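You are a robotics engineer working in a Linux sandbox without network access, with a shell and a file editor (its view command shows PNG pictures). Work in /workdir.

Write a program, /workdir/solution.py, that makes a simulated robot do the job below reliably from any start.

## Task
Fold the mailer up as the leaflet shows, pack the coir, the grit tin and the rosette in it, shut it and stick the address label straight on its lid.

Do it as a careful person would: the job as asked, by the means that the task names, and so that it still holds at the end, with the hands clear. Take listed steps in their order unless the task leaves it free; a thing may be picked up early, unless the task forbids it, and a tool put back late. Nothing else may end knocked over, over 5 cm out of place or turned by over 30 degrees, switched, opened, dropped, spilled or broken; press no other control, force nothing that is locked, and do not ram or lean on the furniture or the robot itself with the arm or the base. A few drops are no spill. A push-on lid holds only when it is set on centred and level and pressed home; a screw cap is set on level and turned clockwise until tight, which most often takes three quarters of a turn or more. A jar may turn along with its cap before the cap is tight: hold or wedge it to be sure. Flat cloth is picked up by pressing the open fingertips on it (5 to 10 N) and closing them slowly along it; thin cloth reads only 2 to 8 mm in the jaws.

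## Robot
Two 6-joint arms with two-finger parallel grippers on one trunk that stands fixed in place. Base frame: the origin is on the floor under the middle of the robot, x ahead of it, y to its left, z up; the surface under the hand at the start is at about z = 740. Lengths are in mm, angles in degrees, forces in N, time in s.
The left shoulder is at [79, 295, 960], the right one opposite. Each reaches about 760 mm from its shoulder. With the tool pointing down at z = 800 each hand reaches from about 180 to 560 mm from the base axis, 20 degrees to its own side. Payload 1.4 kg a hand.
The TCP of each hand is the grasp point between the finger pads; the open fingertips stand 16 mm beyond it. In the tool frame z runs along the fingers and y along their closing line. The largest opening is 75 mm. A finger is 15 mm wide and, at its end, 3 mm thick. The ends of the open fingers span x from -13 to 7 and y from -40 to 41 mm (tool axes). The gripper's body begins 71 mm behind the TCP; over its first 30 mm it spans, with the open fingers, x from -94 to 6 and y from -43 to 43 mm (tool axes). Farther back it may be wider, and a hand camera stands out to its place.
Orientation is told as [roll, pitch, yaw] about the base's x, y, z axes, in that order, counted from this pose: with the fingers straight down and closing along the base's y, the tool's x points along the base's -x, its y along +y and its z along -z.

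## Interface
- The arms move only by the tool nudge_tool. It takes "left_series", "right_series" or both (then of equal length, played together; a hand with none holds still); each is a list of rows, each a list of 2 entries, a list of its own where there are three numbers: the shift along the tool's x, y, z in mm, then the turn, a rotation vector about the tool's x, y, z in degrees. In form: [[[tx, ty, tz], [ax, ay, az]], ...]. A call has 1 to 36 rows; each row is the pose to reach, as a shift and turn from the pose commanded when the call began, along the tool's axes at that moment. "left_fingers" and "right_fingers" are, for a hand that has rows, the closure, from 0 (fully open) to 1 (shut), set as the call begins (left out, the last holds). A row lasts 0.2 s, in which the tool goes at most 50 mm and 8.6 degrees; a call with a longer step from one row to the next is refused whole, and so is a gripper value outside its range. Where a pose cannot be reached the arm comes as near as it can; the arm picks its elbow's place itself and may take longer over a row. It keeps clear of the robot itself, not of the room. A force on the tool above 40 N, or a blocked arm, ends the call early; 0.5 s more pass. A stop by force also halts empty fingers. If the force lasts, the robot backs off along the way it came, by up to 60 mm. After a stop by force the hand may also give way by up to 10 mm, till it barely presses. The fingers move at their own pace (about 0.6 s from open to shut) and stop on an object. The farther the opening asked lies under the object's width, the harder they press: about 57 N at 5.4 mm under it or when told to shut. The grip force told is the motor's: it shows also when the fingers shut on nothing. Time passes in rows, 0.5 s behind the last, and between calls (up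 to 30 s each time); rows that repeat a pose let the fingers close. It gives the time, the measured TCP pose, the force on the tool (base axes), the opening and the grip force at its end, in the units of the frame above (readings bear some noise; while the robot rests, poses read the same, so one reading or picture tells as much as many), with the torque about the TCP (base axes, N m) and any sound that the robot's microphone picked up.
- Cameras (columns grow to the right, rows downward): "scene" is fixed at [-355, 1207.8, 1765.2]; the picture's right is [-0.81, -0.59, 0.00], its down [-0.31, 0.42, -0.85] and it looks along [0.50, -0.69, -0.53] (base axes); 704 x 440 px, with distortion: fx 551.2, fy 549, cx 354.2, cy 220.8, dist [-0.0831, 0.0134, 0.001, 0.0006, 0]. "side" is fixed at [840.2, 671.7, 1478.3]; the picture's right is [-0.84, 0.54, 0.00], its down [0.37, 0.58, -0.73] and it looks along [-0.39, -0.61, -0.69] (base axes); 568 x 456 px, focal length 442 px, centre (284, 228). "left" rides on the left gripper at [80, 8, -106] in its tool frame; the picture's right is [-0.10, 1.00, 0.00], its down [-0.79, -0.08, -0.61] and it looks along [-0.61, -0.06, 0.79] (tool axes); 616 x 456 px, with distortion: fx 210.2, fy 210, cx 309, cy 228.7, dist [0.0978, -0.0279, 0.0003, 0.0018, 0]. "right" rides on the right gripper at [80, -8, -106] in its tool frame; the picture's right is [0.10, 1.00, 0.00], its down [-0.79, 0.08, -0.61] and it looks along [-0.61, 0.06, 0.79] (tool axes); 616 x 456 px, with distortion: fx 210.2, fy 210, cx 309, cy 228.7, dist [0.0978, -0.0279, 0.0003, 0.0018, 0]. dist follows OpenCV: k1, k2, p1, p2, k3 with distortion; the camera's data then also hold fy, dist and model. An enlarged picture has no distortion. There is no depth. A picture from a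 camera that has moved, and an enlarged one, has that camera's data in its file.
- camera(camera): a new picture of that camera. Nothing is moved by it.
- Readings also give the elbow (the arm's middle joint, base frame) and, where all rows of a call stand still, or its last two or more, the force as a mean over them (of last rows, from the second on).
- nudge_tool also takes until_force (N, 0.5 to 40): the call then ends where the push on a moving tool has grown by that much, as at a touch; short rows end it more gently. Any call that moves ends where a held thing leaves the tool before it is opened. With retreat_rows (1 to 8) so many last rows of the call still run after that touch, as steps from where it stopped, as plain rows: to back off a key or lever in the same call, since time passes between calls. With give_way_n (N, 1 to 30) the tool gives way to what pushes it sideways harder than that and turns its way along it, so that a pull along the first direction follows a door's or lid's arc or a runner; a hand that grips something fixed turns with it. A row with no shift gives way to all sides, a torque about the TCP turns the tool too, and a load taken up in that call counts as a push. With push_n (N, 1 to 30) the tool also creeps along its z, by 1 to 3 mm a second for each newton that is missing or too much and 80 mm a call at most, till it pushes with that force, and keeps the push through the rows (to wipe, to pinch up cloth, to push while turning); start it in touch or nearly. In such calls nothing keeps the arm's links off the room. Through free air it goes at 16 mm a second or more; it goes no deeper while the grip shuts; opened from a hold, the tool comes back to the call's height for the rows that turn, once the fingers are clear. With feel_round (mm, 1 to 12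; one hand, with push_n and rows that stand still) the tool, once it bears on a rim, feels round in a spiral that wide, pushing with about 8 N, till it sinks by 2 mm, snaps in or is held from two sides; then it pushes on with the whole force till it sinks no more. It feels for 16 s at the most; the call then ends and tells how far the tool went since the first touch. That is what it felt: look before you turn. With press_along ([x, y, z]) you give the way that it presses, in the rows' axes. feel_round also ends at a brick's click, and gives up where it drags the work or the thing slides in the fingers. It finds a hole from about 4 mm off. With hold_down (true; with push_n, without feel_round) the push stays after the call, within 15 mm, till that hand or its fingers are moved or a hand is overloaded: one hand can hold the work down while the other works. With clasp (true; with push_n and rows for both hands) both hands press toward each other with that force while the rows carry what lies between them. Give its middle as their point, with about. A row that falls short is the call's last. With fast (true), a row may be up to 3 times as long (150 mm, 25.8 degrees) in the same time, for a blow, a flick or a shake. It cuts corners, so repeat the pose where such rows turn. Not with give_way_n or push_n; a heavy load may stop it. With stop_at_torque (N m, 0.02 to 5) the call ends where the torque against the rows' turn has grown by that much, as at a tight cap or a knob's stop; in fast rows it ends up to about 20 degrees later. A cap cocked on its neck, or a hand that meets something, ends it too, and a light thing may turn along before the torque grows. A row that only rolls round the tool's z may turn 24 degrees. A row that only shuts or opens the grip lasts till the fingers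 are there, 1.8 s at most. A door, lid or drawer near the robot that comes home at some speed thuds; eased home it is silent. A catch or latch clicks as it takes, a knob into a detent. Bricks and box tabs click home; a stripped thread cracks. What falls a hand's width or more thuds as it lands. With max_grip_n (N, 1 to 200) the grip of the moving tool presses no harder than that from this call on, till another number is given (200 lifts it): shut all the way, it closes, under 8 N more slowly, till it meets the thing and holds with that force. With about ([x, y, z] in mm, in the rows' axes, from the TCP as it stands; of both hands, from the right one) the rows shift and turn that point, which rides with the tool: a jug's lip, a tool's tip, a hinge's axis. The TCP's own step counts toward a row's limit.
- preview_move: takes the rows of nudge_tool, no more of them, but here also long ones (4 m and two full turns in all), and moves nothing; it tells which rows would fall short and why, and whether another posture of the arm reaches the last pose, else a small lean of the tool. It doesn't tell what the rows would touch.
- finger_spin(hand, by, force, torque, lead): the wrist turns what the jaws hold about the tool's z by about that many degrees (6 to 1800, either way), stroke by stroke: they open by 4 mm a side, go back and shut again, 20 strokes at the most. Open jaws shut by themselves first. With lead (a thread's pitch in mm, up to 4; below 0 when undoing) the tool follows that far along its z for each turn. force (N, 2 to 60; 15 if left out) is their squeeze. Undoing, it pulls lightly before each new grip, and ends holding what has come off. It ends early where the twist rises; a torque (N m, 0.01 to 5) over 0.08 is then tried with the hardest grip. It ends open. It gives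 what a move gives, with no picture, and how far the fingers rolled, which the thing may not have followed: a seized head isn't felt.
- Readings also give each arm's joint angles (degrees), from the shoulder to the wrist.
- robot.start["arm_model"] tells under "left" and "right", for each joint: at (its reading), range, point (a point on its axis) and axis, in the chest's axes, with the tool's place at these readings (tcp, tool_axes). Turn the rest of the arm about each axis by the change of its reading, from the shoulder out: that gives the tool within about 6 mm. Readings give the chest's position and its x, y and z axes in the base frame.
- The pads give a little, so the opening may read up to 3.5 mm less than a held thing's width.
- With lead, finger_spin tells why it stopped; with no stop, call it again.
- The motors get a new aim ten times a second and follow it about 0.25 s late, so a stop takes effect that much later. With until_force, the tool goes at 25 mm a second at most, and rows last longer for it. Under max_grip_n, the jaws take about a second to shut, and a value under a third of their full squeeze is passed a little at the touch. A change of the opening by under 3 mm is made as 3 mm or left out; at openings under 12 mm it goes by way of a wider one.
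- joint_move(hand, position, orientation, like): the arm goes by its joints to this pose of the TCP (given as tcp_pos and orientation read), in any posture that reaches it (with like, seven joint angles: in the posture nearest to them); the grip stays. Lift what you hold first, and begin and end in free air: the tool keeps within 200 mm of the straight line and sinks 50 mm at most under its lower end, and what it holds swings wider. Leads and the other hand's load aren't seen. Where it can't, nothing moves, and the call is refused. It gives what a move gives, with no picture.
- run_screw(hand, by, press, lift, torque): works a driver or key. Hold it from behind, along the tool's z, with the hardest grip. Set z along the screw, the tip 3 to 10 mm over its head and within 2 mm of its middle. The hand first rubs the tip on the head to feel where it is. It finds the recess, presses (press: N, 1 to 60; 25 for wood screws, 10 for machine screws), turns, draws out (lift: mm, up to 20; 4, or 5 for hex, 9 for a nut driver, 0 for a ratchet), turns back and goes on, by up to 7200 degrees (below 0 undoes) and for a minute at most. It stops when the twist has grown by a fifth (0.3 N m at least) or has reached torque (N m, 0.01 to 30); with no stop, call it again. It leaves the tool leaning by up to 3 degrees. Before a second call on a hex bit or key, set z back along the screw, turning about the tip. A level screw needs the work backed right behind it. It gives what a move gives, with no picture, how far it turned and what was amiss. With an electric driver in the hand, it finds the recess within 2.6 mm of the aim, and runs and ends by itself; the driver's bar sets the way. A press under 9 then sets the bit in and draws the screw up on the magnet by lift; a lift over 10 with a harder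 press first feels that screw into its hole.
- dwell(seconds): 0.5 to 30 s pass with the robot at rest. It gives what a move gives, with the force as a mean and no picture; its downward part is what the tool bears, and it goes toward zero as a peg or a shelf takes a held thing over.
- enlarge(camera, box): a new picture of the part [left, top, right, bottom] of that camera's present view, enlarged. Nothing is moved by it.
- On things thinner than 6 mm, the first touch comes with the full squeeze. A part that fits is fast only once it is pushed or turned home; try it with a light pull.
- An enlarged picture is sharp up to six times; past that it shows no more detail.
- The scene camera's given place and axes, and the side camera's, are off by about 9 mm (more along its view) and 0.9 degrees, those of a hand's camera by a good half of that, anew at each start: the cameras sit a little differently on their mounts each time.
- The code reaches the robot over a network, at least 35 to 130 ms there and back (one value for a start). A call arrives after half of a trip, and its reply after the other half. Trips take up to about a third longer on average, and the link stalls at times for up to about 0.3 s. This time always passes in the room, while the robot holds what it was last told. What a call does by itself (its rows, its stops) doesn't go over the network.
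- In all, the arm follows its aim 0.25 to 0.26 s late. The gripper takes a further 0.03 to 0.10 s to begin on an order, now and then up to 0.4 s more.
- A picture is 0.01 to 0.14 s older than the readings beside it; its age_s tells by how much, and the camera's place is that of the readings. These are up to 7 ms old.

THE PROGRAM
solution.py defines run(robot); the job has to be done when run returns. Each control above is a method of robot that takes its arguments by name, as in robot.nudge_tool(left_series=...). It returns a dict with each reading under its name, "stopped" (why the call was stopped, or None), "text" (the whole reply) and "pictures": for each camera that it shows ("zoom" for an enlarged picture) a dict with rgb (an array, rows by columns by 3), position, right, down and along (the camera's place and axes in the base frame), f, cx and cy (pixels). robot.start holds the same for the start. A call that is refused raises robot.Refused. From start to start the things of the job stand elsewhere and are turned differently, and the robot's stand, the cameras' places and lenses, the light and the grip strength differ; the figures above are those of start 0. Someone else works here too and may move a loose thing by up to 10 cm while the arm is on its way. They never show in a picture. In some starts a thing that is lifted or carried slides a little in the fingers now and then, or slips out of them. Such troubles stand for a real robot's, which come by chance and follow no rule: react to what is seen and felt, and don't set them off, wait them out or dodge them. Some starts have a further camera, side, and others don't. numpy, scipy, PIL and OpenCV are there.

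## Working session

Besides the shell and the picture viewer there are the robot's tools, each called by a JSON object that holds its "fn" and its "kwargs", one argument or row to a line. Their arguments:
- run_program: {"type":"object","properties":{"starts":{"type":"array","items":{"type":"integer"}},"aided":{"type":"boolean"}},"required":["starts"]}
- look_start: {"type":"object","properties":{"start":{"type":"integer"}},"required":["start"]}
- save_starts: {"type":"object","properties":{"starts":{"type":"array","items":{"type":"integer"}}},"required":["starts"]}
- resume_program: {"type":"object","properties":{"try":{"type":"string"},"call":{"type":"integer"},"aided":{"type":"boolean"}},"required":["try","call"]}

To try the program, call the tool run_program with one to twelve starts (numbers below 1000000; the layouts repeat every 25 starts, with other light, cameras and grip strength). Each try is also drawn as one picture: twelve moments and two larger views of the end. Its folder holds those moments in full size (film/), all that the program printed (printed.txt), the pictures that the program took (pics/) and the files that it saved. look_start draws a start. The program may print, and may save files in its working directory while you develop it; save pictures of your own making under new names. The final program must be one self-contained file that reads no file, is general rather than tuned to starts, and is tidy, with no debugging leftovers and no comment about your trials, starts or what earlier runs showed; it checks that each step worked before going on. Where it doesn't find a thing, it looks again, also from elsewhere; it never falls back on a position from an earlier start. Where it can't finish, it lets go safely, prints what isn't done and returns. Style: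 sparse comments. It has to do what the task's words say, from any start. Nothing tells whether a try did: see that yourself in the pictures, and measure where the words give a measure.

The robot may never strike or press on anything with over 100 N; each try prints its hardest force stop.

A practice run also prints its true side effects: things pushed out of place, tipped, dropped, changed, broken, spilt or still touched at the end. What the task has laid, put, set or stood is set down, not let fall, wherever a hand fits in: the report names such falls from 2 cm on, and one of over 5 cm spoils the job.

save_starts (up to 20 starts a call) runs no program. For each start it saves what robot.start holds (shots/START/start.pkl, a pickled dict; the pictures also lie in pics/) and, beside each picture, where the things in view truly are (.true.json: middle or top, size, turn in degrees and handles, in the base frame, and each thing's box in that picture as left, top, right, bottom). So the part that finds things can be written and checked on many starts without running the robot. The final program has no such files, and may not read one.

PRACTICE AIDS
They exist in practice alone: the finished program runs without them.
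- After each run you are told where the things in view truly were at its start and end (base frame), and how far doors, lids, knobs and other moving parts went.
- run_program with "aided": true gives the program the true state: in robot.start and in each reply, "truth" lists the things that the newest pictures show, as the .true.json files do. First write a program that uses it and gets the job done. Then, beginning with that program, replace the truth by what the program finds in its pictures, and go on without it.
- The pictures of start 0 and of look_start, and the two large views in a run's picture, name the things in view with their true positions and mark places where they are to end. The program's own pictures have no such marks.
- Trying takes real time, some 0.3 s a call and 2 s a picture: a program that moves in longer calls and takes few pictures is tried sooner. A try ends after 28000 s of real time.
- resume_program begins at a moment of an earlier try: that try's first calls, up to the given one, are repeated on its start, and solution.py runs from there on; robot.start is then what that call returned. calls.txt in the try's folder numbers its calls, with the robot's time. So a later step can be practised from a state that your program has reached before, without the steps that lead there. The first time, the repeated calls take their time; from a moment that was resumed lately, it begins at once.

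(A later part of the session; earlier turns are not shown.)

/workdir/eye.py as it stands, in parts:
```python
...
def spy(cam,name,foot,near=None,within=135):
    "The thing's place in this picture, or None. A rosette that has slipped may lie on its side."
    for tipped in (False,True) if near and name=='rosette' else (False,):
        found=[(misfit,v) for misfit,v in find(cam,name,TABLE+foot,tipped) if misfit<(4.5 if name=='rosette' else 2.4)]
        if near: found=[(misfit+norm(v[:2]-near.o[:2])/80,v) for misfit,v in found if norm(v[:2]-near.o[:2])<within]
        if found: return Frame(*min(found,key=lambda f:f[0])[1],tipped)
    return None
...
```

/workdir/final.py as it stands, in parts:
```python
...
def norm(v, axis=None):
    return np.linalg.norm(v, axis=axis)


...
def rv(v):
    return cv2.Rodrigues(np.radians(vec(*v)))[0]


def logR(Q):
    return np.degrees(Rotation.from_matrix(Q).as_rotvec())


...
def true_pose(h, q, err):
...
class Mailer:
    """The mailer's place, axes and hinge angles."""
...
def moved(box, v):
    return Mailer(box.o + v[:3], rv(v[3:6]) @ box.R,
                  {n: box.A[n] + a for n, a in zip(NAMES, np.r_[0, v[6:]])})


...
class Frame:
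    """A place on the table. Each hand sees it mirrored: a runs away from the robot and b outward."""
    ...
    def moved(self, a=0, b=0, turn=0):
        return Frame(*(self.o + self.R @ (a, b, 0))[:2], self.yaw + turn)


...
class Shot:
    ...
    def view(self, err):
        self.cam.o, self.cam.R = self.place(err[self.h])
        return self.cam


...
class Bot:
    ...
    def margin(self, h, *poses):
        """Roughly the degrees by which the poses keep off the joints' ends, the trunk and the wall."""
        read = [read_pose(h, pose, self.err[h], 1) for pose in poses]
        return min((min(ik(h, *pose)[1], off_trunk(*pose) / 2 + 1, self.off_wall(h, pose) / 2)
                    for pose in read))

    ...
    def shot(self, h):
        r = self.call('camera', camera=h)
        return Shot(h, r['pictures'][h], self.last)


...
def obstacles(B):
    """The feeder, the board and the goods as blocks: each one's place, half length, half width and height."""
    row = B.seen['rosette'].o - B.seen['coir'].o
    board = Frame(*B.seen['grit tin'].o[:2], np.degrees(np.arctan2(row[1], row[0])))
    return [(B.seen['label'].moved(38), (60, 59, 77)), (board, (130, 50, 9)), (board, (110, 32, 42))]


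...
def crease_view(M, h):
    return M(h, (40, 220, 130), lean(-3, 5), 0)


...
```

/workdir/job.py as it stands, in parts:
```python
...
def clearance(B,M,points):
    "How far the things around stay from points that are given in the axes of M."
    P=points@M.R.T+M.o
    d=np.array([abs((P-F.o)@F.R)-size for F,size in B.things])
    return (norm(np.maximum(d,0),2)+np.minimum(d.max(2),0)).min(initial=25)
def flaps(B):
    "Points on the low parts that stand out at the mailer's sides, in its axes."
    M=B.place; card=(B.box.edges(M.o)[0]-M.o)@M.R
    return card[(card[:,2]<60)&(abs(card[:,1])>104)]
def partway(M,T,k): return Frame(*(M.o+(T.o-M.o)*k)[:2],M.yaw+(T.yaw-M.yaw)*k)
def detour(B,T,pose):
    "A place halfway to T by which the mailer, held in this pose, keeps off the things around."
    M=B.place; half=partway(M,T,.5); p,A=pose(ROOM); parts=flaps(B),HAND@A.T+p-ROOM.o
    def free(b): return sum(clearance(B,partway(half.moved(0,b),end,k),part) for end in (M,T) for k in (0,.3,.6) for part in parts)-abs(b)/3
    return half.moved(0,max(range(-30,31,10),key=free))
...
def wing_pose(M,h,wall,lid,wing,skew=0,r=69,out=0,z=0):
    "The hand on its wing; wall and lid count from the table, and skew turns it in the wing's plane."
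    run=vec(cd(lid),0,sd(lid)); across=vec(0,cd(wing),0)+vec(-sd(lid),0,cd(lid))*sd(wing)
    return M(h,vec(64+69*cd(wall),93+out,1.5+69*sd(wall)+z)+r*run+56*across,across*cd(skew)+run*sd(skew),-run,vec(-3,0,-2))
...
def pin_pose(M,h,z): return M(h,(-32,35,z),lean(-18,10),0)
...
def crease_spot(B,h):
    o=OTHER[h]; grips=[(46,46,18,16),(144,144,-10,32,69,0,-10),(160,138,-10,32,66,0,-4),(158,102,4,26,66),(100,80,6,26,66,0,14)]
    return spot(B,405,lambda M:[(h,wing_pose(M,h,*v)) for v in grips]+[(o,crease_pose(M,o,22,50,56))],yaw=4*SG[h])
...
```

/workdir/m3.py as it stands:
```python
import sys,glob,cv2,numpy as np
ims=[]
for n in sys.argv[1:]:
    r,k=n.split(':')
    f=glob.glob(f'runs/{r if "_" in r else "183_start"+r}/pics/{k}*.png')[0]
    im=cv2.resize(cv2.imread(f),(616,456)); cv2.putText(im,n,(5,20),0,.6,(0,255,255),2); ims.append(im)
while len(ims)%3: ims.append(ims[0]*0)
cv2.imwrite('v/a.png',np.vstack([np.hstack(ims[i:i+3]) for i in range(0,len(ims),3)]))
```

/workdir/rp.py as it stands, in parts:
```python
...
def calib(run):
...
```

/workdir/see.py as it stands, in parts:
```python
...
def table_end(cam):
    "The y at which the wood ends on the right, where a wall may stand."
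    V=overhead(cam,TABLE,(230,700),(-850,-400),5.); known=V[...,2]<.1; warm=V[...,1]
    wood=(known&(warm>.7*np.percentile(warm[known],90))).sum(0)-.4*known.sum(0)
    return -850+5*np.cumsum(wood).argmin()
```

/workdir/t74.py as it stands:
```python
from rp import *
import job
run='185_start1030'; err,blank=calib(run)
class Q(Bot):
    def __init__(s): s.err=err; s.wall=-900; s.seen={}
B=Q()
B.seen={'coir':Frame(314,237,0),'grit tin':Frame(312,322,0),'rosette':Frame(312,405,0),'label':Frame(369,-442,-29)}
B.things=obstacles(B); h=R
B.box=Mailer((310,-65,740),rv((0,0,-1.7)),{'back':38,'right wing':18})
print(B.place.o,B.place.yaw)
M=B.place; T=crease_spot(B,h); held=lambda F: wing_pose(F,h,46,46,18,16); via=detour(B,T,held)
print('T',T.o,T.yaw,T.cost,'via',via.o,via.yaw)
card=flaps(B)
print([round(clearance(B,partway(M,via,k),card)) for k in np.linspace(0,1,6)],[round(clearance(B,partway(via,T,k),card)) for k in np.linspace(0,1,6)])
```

```bash
cd /workdir && sed -n '/^def scout/,/^def obstacles/p' eye.py | cut -c1-300; cat >> t74.py <<'E'
c=shot(run,112); p,A=true_pose(L,c.q,err[L]); print('left at 112',p)
for y in (-60,-30,0): print(y,crease_view(Frame(405,y,-8),L)[0])
for k in (23,25,28,29,31,34,36,39):
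    try: cam=shot(run,k).view(err)
    except Exception as e: print(k,e); continue
    for name in ('coir','grit tin','rosette','label'):
        try:
            f=spy(cam,name)
            if f: print(k,name,f.o.round(),round(f.yaw))
        except Exception as e: print(k,name,'err',e); break
E
timeout 100 python3 t74.py; sed -n '/^def spy/,/^def /p' eye.py see.py | cut -c1-260; python3 m3.py 185_start1030:031_ 185_start1030:034_ 185_start1030:036_ 185_start1030:039_
```

```text
def scout(B,h,*names):
    "Looks over a hand's side of the table, from one place after another, till the things are found."
    missing=list(names)
    for x,y,pitch in ((390,390,20),(280,390,-8),(440,300,10),(370,490,25),(330,380,0),(430,260,25),(270,270,-8),(460,420,30),(260,480,-8)):
        B.travel({h:ROOM(h,(x,min(y,-B.wall-110) if h==R else y,195),lean(-pitch,0))},{h:0}); cam=B.shot(h).view(B.err)
        if h==R and B.wall<-850: B.wall=table_end(cam)
        for name in list(missing):
            place=spy(cam,name,FOOT[name],B.seen.get(name),300)
            B.judge_thing(name,place,cam)  #D
            if place: B.seen[name]=place; missing.remove(name)
        if not missing: return
    raise Failed('not found: '+', '.join(missing))
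def close_in(B,h,name,pose,jaws):
    "Goes to a pose by a thing and looks from there, till the thing is seen to stay put."
    confirmed=False
    for _ in range(5):
        was=B.seen[name]; B.travel({h:pose(was)},{h:jaws}); cam=B.shot(h).view(B.err); place=spy(cam,name,FOOT[name],was)
        B.judge_thing(name,place,cam)  #D
        if place is None and confirmed: return was
        if place is None:
            B.go({h:lifted(B.cmd[h],max(0,900-B.cmd[h][0][2]))}); scout(B,h,name); confirmed=norm(B.seen[name].o-was.o)<12; continue
        B.seen[name]=place
        if norm(place.o-was.o)<25: return place
    raise Failed('the '+name+' does not stay put')
def obstacles(B):
[310. -65. 740.] -1.7
T [405. -60. 740.] -8 8.962377312674363 via [355.80905169 -82.42838914 740.        ] -4.85
[9, 12, 15, 19, 22, 25] [25, 20, 16, 11, 13, 18]
left at 112 [503.55197229 185.77445282 887.57773245]
-60 [474.45338181 152.80131546 886.00435468]
-30 [474.45338181 182.80131546 886.00435468]
0 [474.45338181 212.80131546 886.00435468]
23 coir err spy() missing 1 required positional argument: 'foot'
25 coir err spy() missing 1 required positional argument: 'foot'
28 coir err spy() missing 1 required positional argument: 'foot'
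29 coir err spy() missing 1 required positional argument: 'foot'
31 coir err spy() missing 1 required positional argument: 'foot'
34 coir err spy() missing 1 required positional argument: 'foot'
36 coir err spy() missing 1 required positional argument: 'foot'
39 coir err spy() missing 1 required positional argument: 'foot'
def spy(cam,name,foot,near=None,within=135):
    "The thing's place in this picture, or None. A rosette that has slipped may lie on its side."
    for tipped in (False,True) if near and name=='rosette' else (False,):
        found=[(misfit,v) for misfit,v in find(cam,name,TABLE+foot,tipped) if misfit<(4.5 if name=='rosette' else 2.4)]
        if near: found=[(misfit+norm(v[:2]-near.o[:2])/80,v) for misfit,v in found if norm(v[:2]-near.o[:2])<within]
        if found: return Frame(*min(found,key=lambda f:f[0])[1],tipped)
    return None
def scout(B,h,*names):
```

```bash
cd /workdir && sed -i 's/f=spy(cam,name)/f=spy(cam,name,FOOT[name])/' t74.py && cat >> t74.py <<'E'
for k in (31,34,36,39):
    s=shot(run,k); cam=s.view(err); print(k,true_pose(s.h if hasattr(s,'h') else L,s.q,err[L])[0].round())
for k in (36,39): print('table end',table_end(shot(run,k).view(err)))
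E
timeout 100 python3 t74.py; sed -n '/^def table_end/,/^def /p' eye.py see.py | cut -c1-260; grep -n "wall" bot.py | cut -c1-260
```

```text
[310. -65. 740.] -1.7
T [405. -60. 740.] -8 8.962377312674363 via [355.80905169 -82.42838914 740.        ] -4.85
[9, 12, 15, 19, 22, 25] [25, 20, 16, 11, 13, 18]
left at 112 [503.55197229 185.77445282 887.57773245]
-60 [474.45338181 152.80131546 886.00435468]
-30 [474.45338181 182.80131546 886.00435468]
0 [474.45338181 212.80131546 886.00435468]
25 coir [313. 241. 740.] 0
25 rosette [309. 407. 740.] -3
34 coir [309. 239. 740.] 1
34 grit tin [306. 324. 740.] 3
34 rosette [304. 407. 740.] 2
39 label [ 366. -448.  740.] 62
31 [386. 384. 947.]
34 [285. 384. 946.]
36 [ 379. -393.  945.]
39 [ 277. -392.  947.]
table end -690
table end -690
def table_end(cam):
    "The y at which the wood ends on the right, where a wall may stand."
    V=overhead(cam,TABLE,(230,700),(-850,-400),5.); known=V[...,2]<.1; warm=V[...,1]
    wood=(known&(warm>.7*np.percentile(warm[known],90))).sum(0)-.4*known.sum(0)
    return -850+5*np.cumsum(wood).argmin()
87:        s.box=None; s.seen={}; s.things=[]; s.wall=-900; s.first=None; s.packed=set(); s.slew=0
103:        "Roughly the degrees by which the poses keep off the joints' ends, the trunk and the wall."
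105:        return min(min(ik(h,*pose)[1],off_trunk(*pose)/2+1,s.off_wall(h,pose)/2) for pose in read)
113:    def off_wall(s,h,pose):
114:        return fk(h,ik(h,*pose)[0])[0][:,1].min()-s.wall-55 if h==R and pose[0][1]<-150 else 99
```

View /workdir/v/a.png

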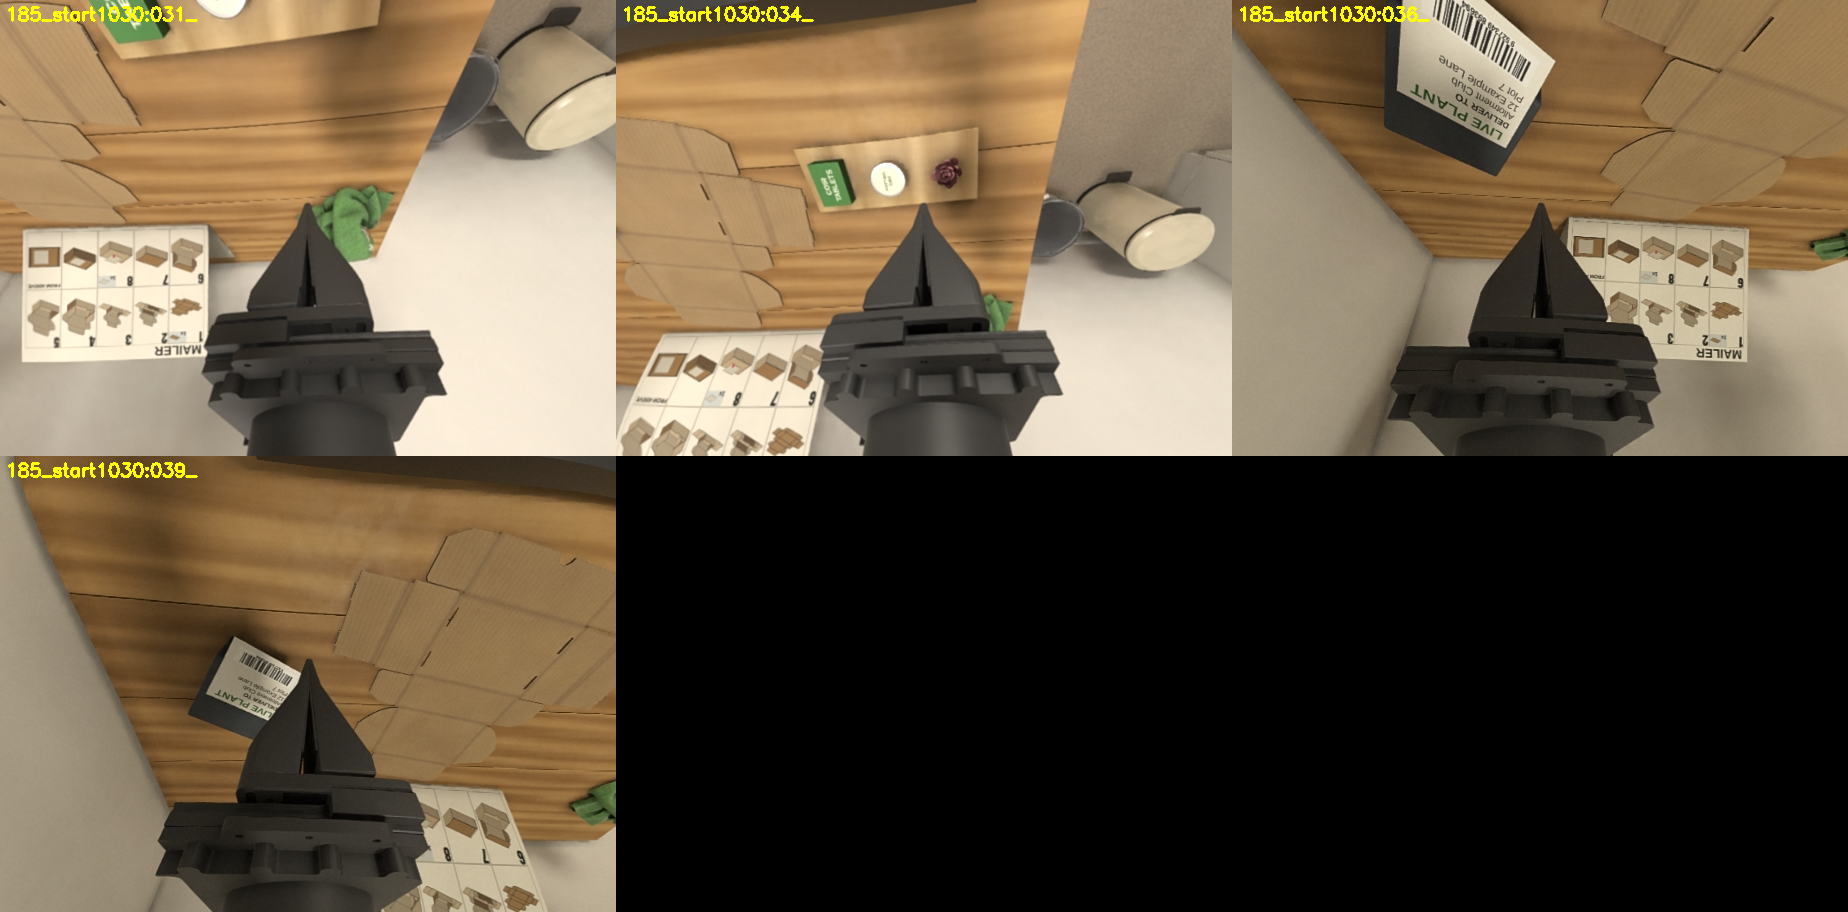

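```bash
cd /workdir && cat > t75.py <<'E'
from rp import *
import job
run='185_start1030'; err,blank=calib(run)
class Q(Bot):
    def __init__(s): s.err=err; s.wall=-690; s.seen={}
B=Q()
B.seen={'coir':Frame(309,239,1),'grit tin':Frame(306,324,0),'rosette':Frame(304,407,0),'label':Frame(366,-448,-28)}
B.things=obstacles(B); h=R
B.box=Mailer((310,-65,740),rv((0,0,-1.7)),{'back':38,'right wing':18})
M=B.place; T=crease_spot(B,h); held=lambda F: wing_pose(F,h,46,46,18,16); via=detour(B,T,held)
print('T',T.o,T.yaw,T.cost,'via',via.o,via.yaw)
card=flaps(B)
def show(via): print(via.o.round(),via.yaw,[round(clearance(B,partway(M,via,k),card)) for k in np.linspace(0,1,9)],[round(clearance(B,partway(via,T,k),card)) for k in np.linspace(0,1,9)],'margin',round(B.margin(h,held(via)),1),round(B.margin(L,pin_pose(via,L,40)),1))
show(via)
half=partway(M,T,.5)
for a in (0,20,40,60):
    for b in (-30,-45): show(half.moved(a,b))
E
timeout 100 python3 t75.py; grep -n "detour" job.py | cut -c1-240
```

```text
T [405. -50. 740.] -8 2.000260732219978 via [354.96357754 -87.39258371 740.        ] -4.85
[355. -87. 740.] -4.85 [10, 13, 16, 18, 21, 24, 25, 25, 25] [25, 25, 23, 18, 14, 10, 11, 13, 20] margin 22.4 45.5
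[355. -87. 740.] -4.85 [10, 13, 16, 18, 21, 24, 25, 25, 25] [25, 25, 23, 18, 14, 10, 11, 13, 20] margin 22.4 45.5
[ 354. -102.  740.] -4.85 [10, 15, 19, 24, 25, 25, 25, 25, 25] [25, 25, 25, 25, 21, 15, 14, 14, 20] margin 19.3 44.9
[375. -89. 740.] -4.85 [10, 13, 16, 19, 22, 25, 25, 25, 25] [25, 25, 25, 20, 16, 15, 14, 16, 20] margin 20.9 49.5
[ 374. -104.  740.] -4.85 [10, 15, 20, 25, 25, 25, 25, 25, 25] [25, 25, 25, 25, 23, 19, 17, 16, 20] margin 15.3 49.5
[395. -91. 740.] -4.85 [10, 14, 17, 20, 24, 25, 25, 25, 25] [25, 25, 25, 25, 22, 20, 18, 18, 20] margin 14.0 49.5
[ 394. -106.  740.] -4.85 [10, 15, 21, 25, 25, 25, 25, 25, 25] [25, 25, 25, 25, 25, 24, 20, 19, 20] margin 10.0 49.5
[415. -92. 740.] -4.85 [10, 14, 17, 21, 25, 25, 25, 25, 25] [25, 25, 25, 25, 25, 25, 22, 21, 20] margin 4.6 49.5
[ 413. -107.  740.] -4.85 [10, 16, 21, 25, 25, 25, 25, 25, 25] [25, 25, 25, 25, 25, 25, 24, 21, 20] margin 0.3 44.9
12:def detour(B,T,pose):
129:    M=crease_spot(B,h); held=lambda F: wing_pose(F,h,wall,wall,18,16); via=detour(B,M,held)
```

```bash
cd /workdir && grep -n -A3 "^def crease_view" job.py | cut -c1-240; cat >> t75.py <<'E'
c=shot(run,112); p,A=true_pose(L,c.q,err[L]); print('left',p)
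C=[(norm(crease_view(F,L)[0]-p)+3*norm(logR(crease_view(F,L)[1].T@A)),F.o[:2],F.yaw) for F in (Frame(x,y,a) for x in range(350,431,5) for y in range(-130,141,10) for a in range(-20,21,4))]
for c in sorted(C,key=lambda c:c[0])[:4]: print(c)
for T in (Frame(420,-10,-12),Frame(420,-20,-12),Frame(420,-10,-16),Frame(405,-10,-16),Frame(405,-20,-16),Frame(420,-30,-8),Frame(405,0,-20)):
    print('T',T.o,T.yaw,'free',clearance(B,T,card),[round(clearance(B,partway(M,T,k),card)) for k in (.3,.65)]); show(detour(B,T,held))
for wall in (-650,-670,-690,-720):
  for back in (38,46):
    B.wall=wall; B.box=Mailer((310,-65,740),rv((0,0,-1.7)),{'back':back,'right wing':18}); T=crease_spot(B,h); print(wall,back,T.o,T.yaw,T.cost)
E
timeout 100 python3 t75.py | tail -28
```

```text
96:def crease_view(M,h): return M(h,(40,220,130),lean(-3,5),0)
97-def grip_wing(B,h):
98-    "Takes the wing where it stands in the air, unless the hand has it."
99-    for _ in range(3):
[ 413. -107.  740.] -4.85 [10, 16, 21, 25, 25, 25, 25, 25, 25] [25, 25, 25, 25, 25, 25, 24, 21, 20] margin 0.3 44.9
left [503.55197229 185.77445282 887.57773245]
(np.float64(5.4574883574678905), array([420., -20.]), -12)
(np.float64(8.077242170400773), array([415., -20.]), -12)
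(np.float64(9.124522756888382), array([425., -20.]), -12)
(np.float64(11.599284438060145), array([420., -30.]), -12)
T [420. -10. 740.] -12 free 25.0 [-7, -4]
[361. -67. 740.] -6.8500000000000005 [10, 10, 10, 11, 11, 11, 11, 11, 12] [12, 5, 0, 2, 9, 18, 25, 25, 25] margin 22.0 48.3
T [420. -20. 740.] -12 free 25.0 [-4, -1]
[361. -72. 740.] -6.8500000000000005 [10, 11, 12, 12, 13, 14, 15, 16, 17] [17, 10, 4, 3, 12, 19, 25, 25, 25] margin 22.0 48.3
T [420. -10. 740.] -16 free 20.87295444228033 [-7, 6]
[360. -67. 740.] -8.85 [10, 10, 10, 10, 10, 10, 11, 11, 11] [11, 4, 3, 13, 21, 25, 25, 25, 21] margin 22.0 47.4
T [405. -10. 740.] -16 free 20.42672345633534 [-7, -3]
[353. -67. 740.] -8.85 [10, 10, 10, 10, 10, 10, 10, 11, 11] [11, 4, 0, 3, 10, 17, 25, 25, 20] margin 22.0 43.6
T [405. -20. 740.] -16 free 25.0 [-4, -2]
[353. -72. 740.] -8.85 [10, 11, 11, 12, 13, 13, 14, 15, 16] [16, 10, 3, 3, 13, 20, 25, 25, 25] margin 22.0 43.6
T [420. -30. 740.] -8 free 25.0 [0, -7]
[362. -77. 740.] -4.85 [10, 12, 13, 15, 16, 18, 19, 21, 23] [23, 17, 11, 5, 5, 9, 16, 24, 25] margin 22.2 49.3
T [405.   0. 740.] -20 free 7.090451573756411 [-9, 3]
[352. -62. 740.] -10.85 [10, 9, 9, 8, 7, 7, 6, 6, 6] [6, -1, 3, 10, 18, 25, 24, 15, 7] margin 22.0 42.8
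-650 38 [405. -50. 740.] -8 2.000260732219978
-650 46 [405. -50. 740.] -8 2.000260732219978
-670 38 [405. -50. 740.] -8 2.000260732219978
-670 46 [405. -50. 740.] -8 2.000260732219978
-690 38 [405. -50. 740.] -8 2.000260732219978
-690 46 [405. -50. 740.] -8 2.000260732219978
-720 38 [405. -50. 740.] -8 2.000260732219978
-720 46 [405. -50. 740.] -8 2.000260732219978
```

```bash
cd /workdir && cmp solution.py runs/185_start1043/solution.py && echo "identical to the tested file"; grep -nE "open\(|pickle|truth|judge|imwrite|imread|#D|np\.load|np\.save" solution.py; grep -nE "^(import|from) " solution.py; grep -n "print(" solution.py; grep -nE "^\s*#" solution.py; grep -niE "trial|earlier run|start [0-9]|layout" solution.py; python3 -m py_compile solution.py && echo compiles
```

```text
identical to the tested file
486:    """Outlines of the patches that have a thing's colour, judged against the wood's."""
6:import re
8:import cv2
9:import numpy as np
10:from scipy.ndimage import gaussian_filter1d
11:from scipy.optimize import least_squares
12:from scipy.spatial.transform import Rotation
2516:            print(todo[0] + ':', trouble)
2519:        print('not done:', '; '.join(todo))
15:# ---- The arms ----
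100:# An arm's errors: joint offsets, shift and turn of its foot, shift and turn of its camera.
124:# ---- Pictures and the model of the mailer ----
177:# For each panel: its parent, a point of its hinge, the hinge's axis and the flat outline.
565:# ---- Moving the hands ----
716:# The hand's fingers, body, camera and wrist, in the tool's axes.
960:# ---- Finding things ----
1160:# ---- The job ----
1578:# For each angle of an ear: how far out and how high it is pushed, and the hand's heading and leans.
1885:# For each of the goods: its widths, where in the box it lands and is slid to, and the hand's lean.
2038:            # A hand that has to lean far needs the board cleared first.
2241:    # Back where it rests, the lid does not bear on the fingers as they let go.
compiles
```

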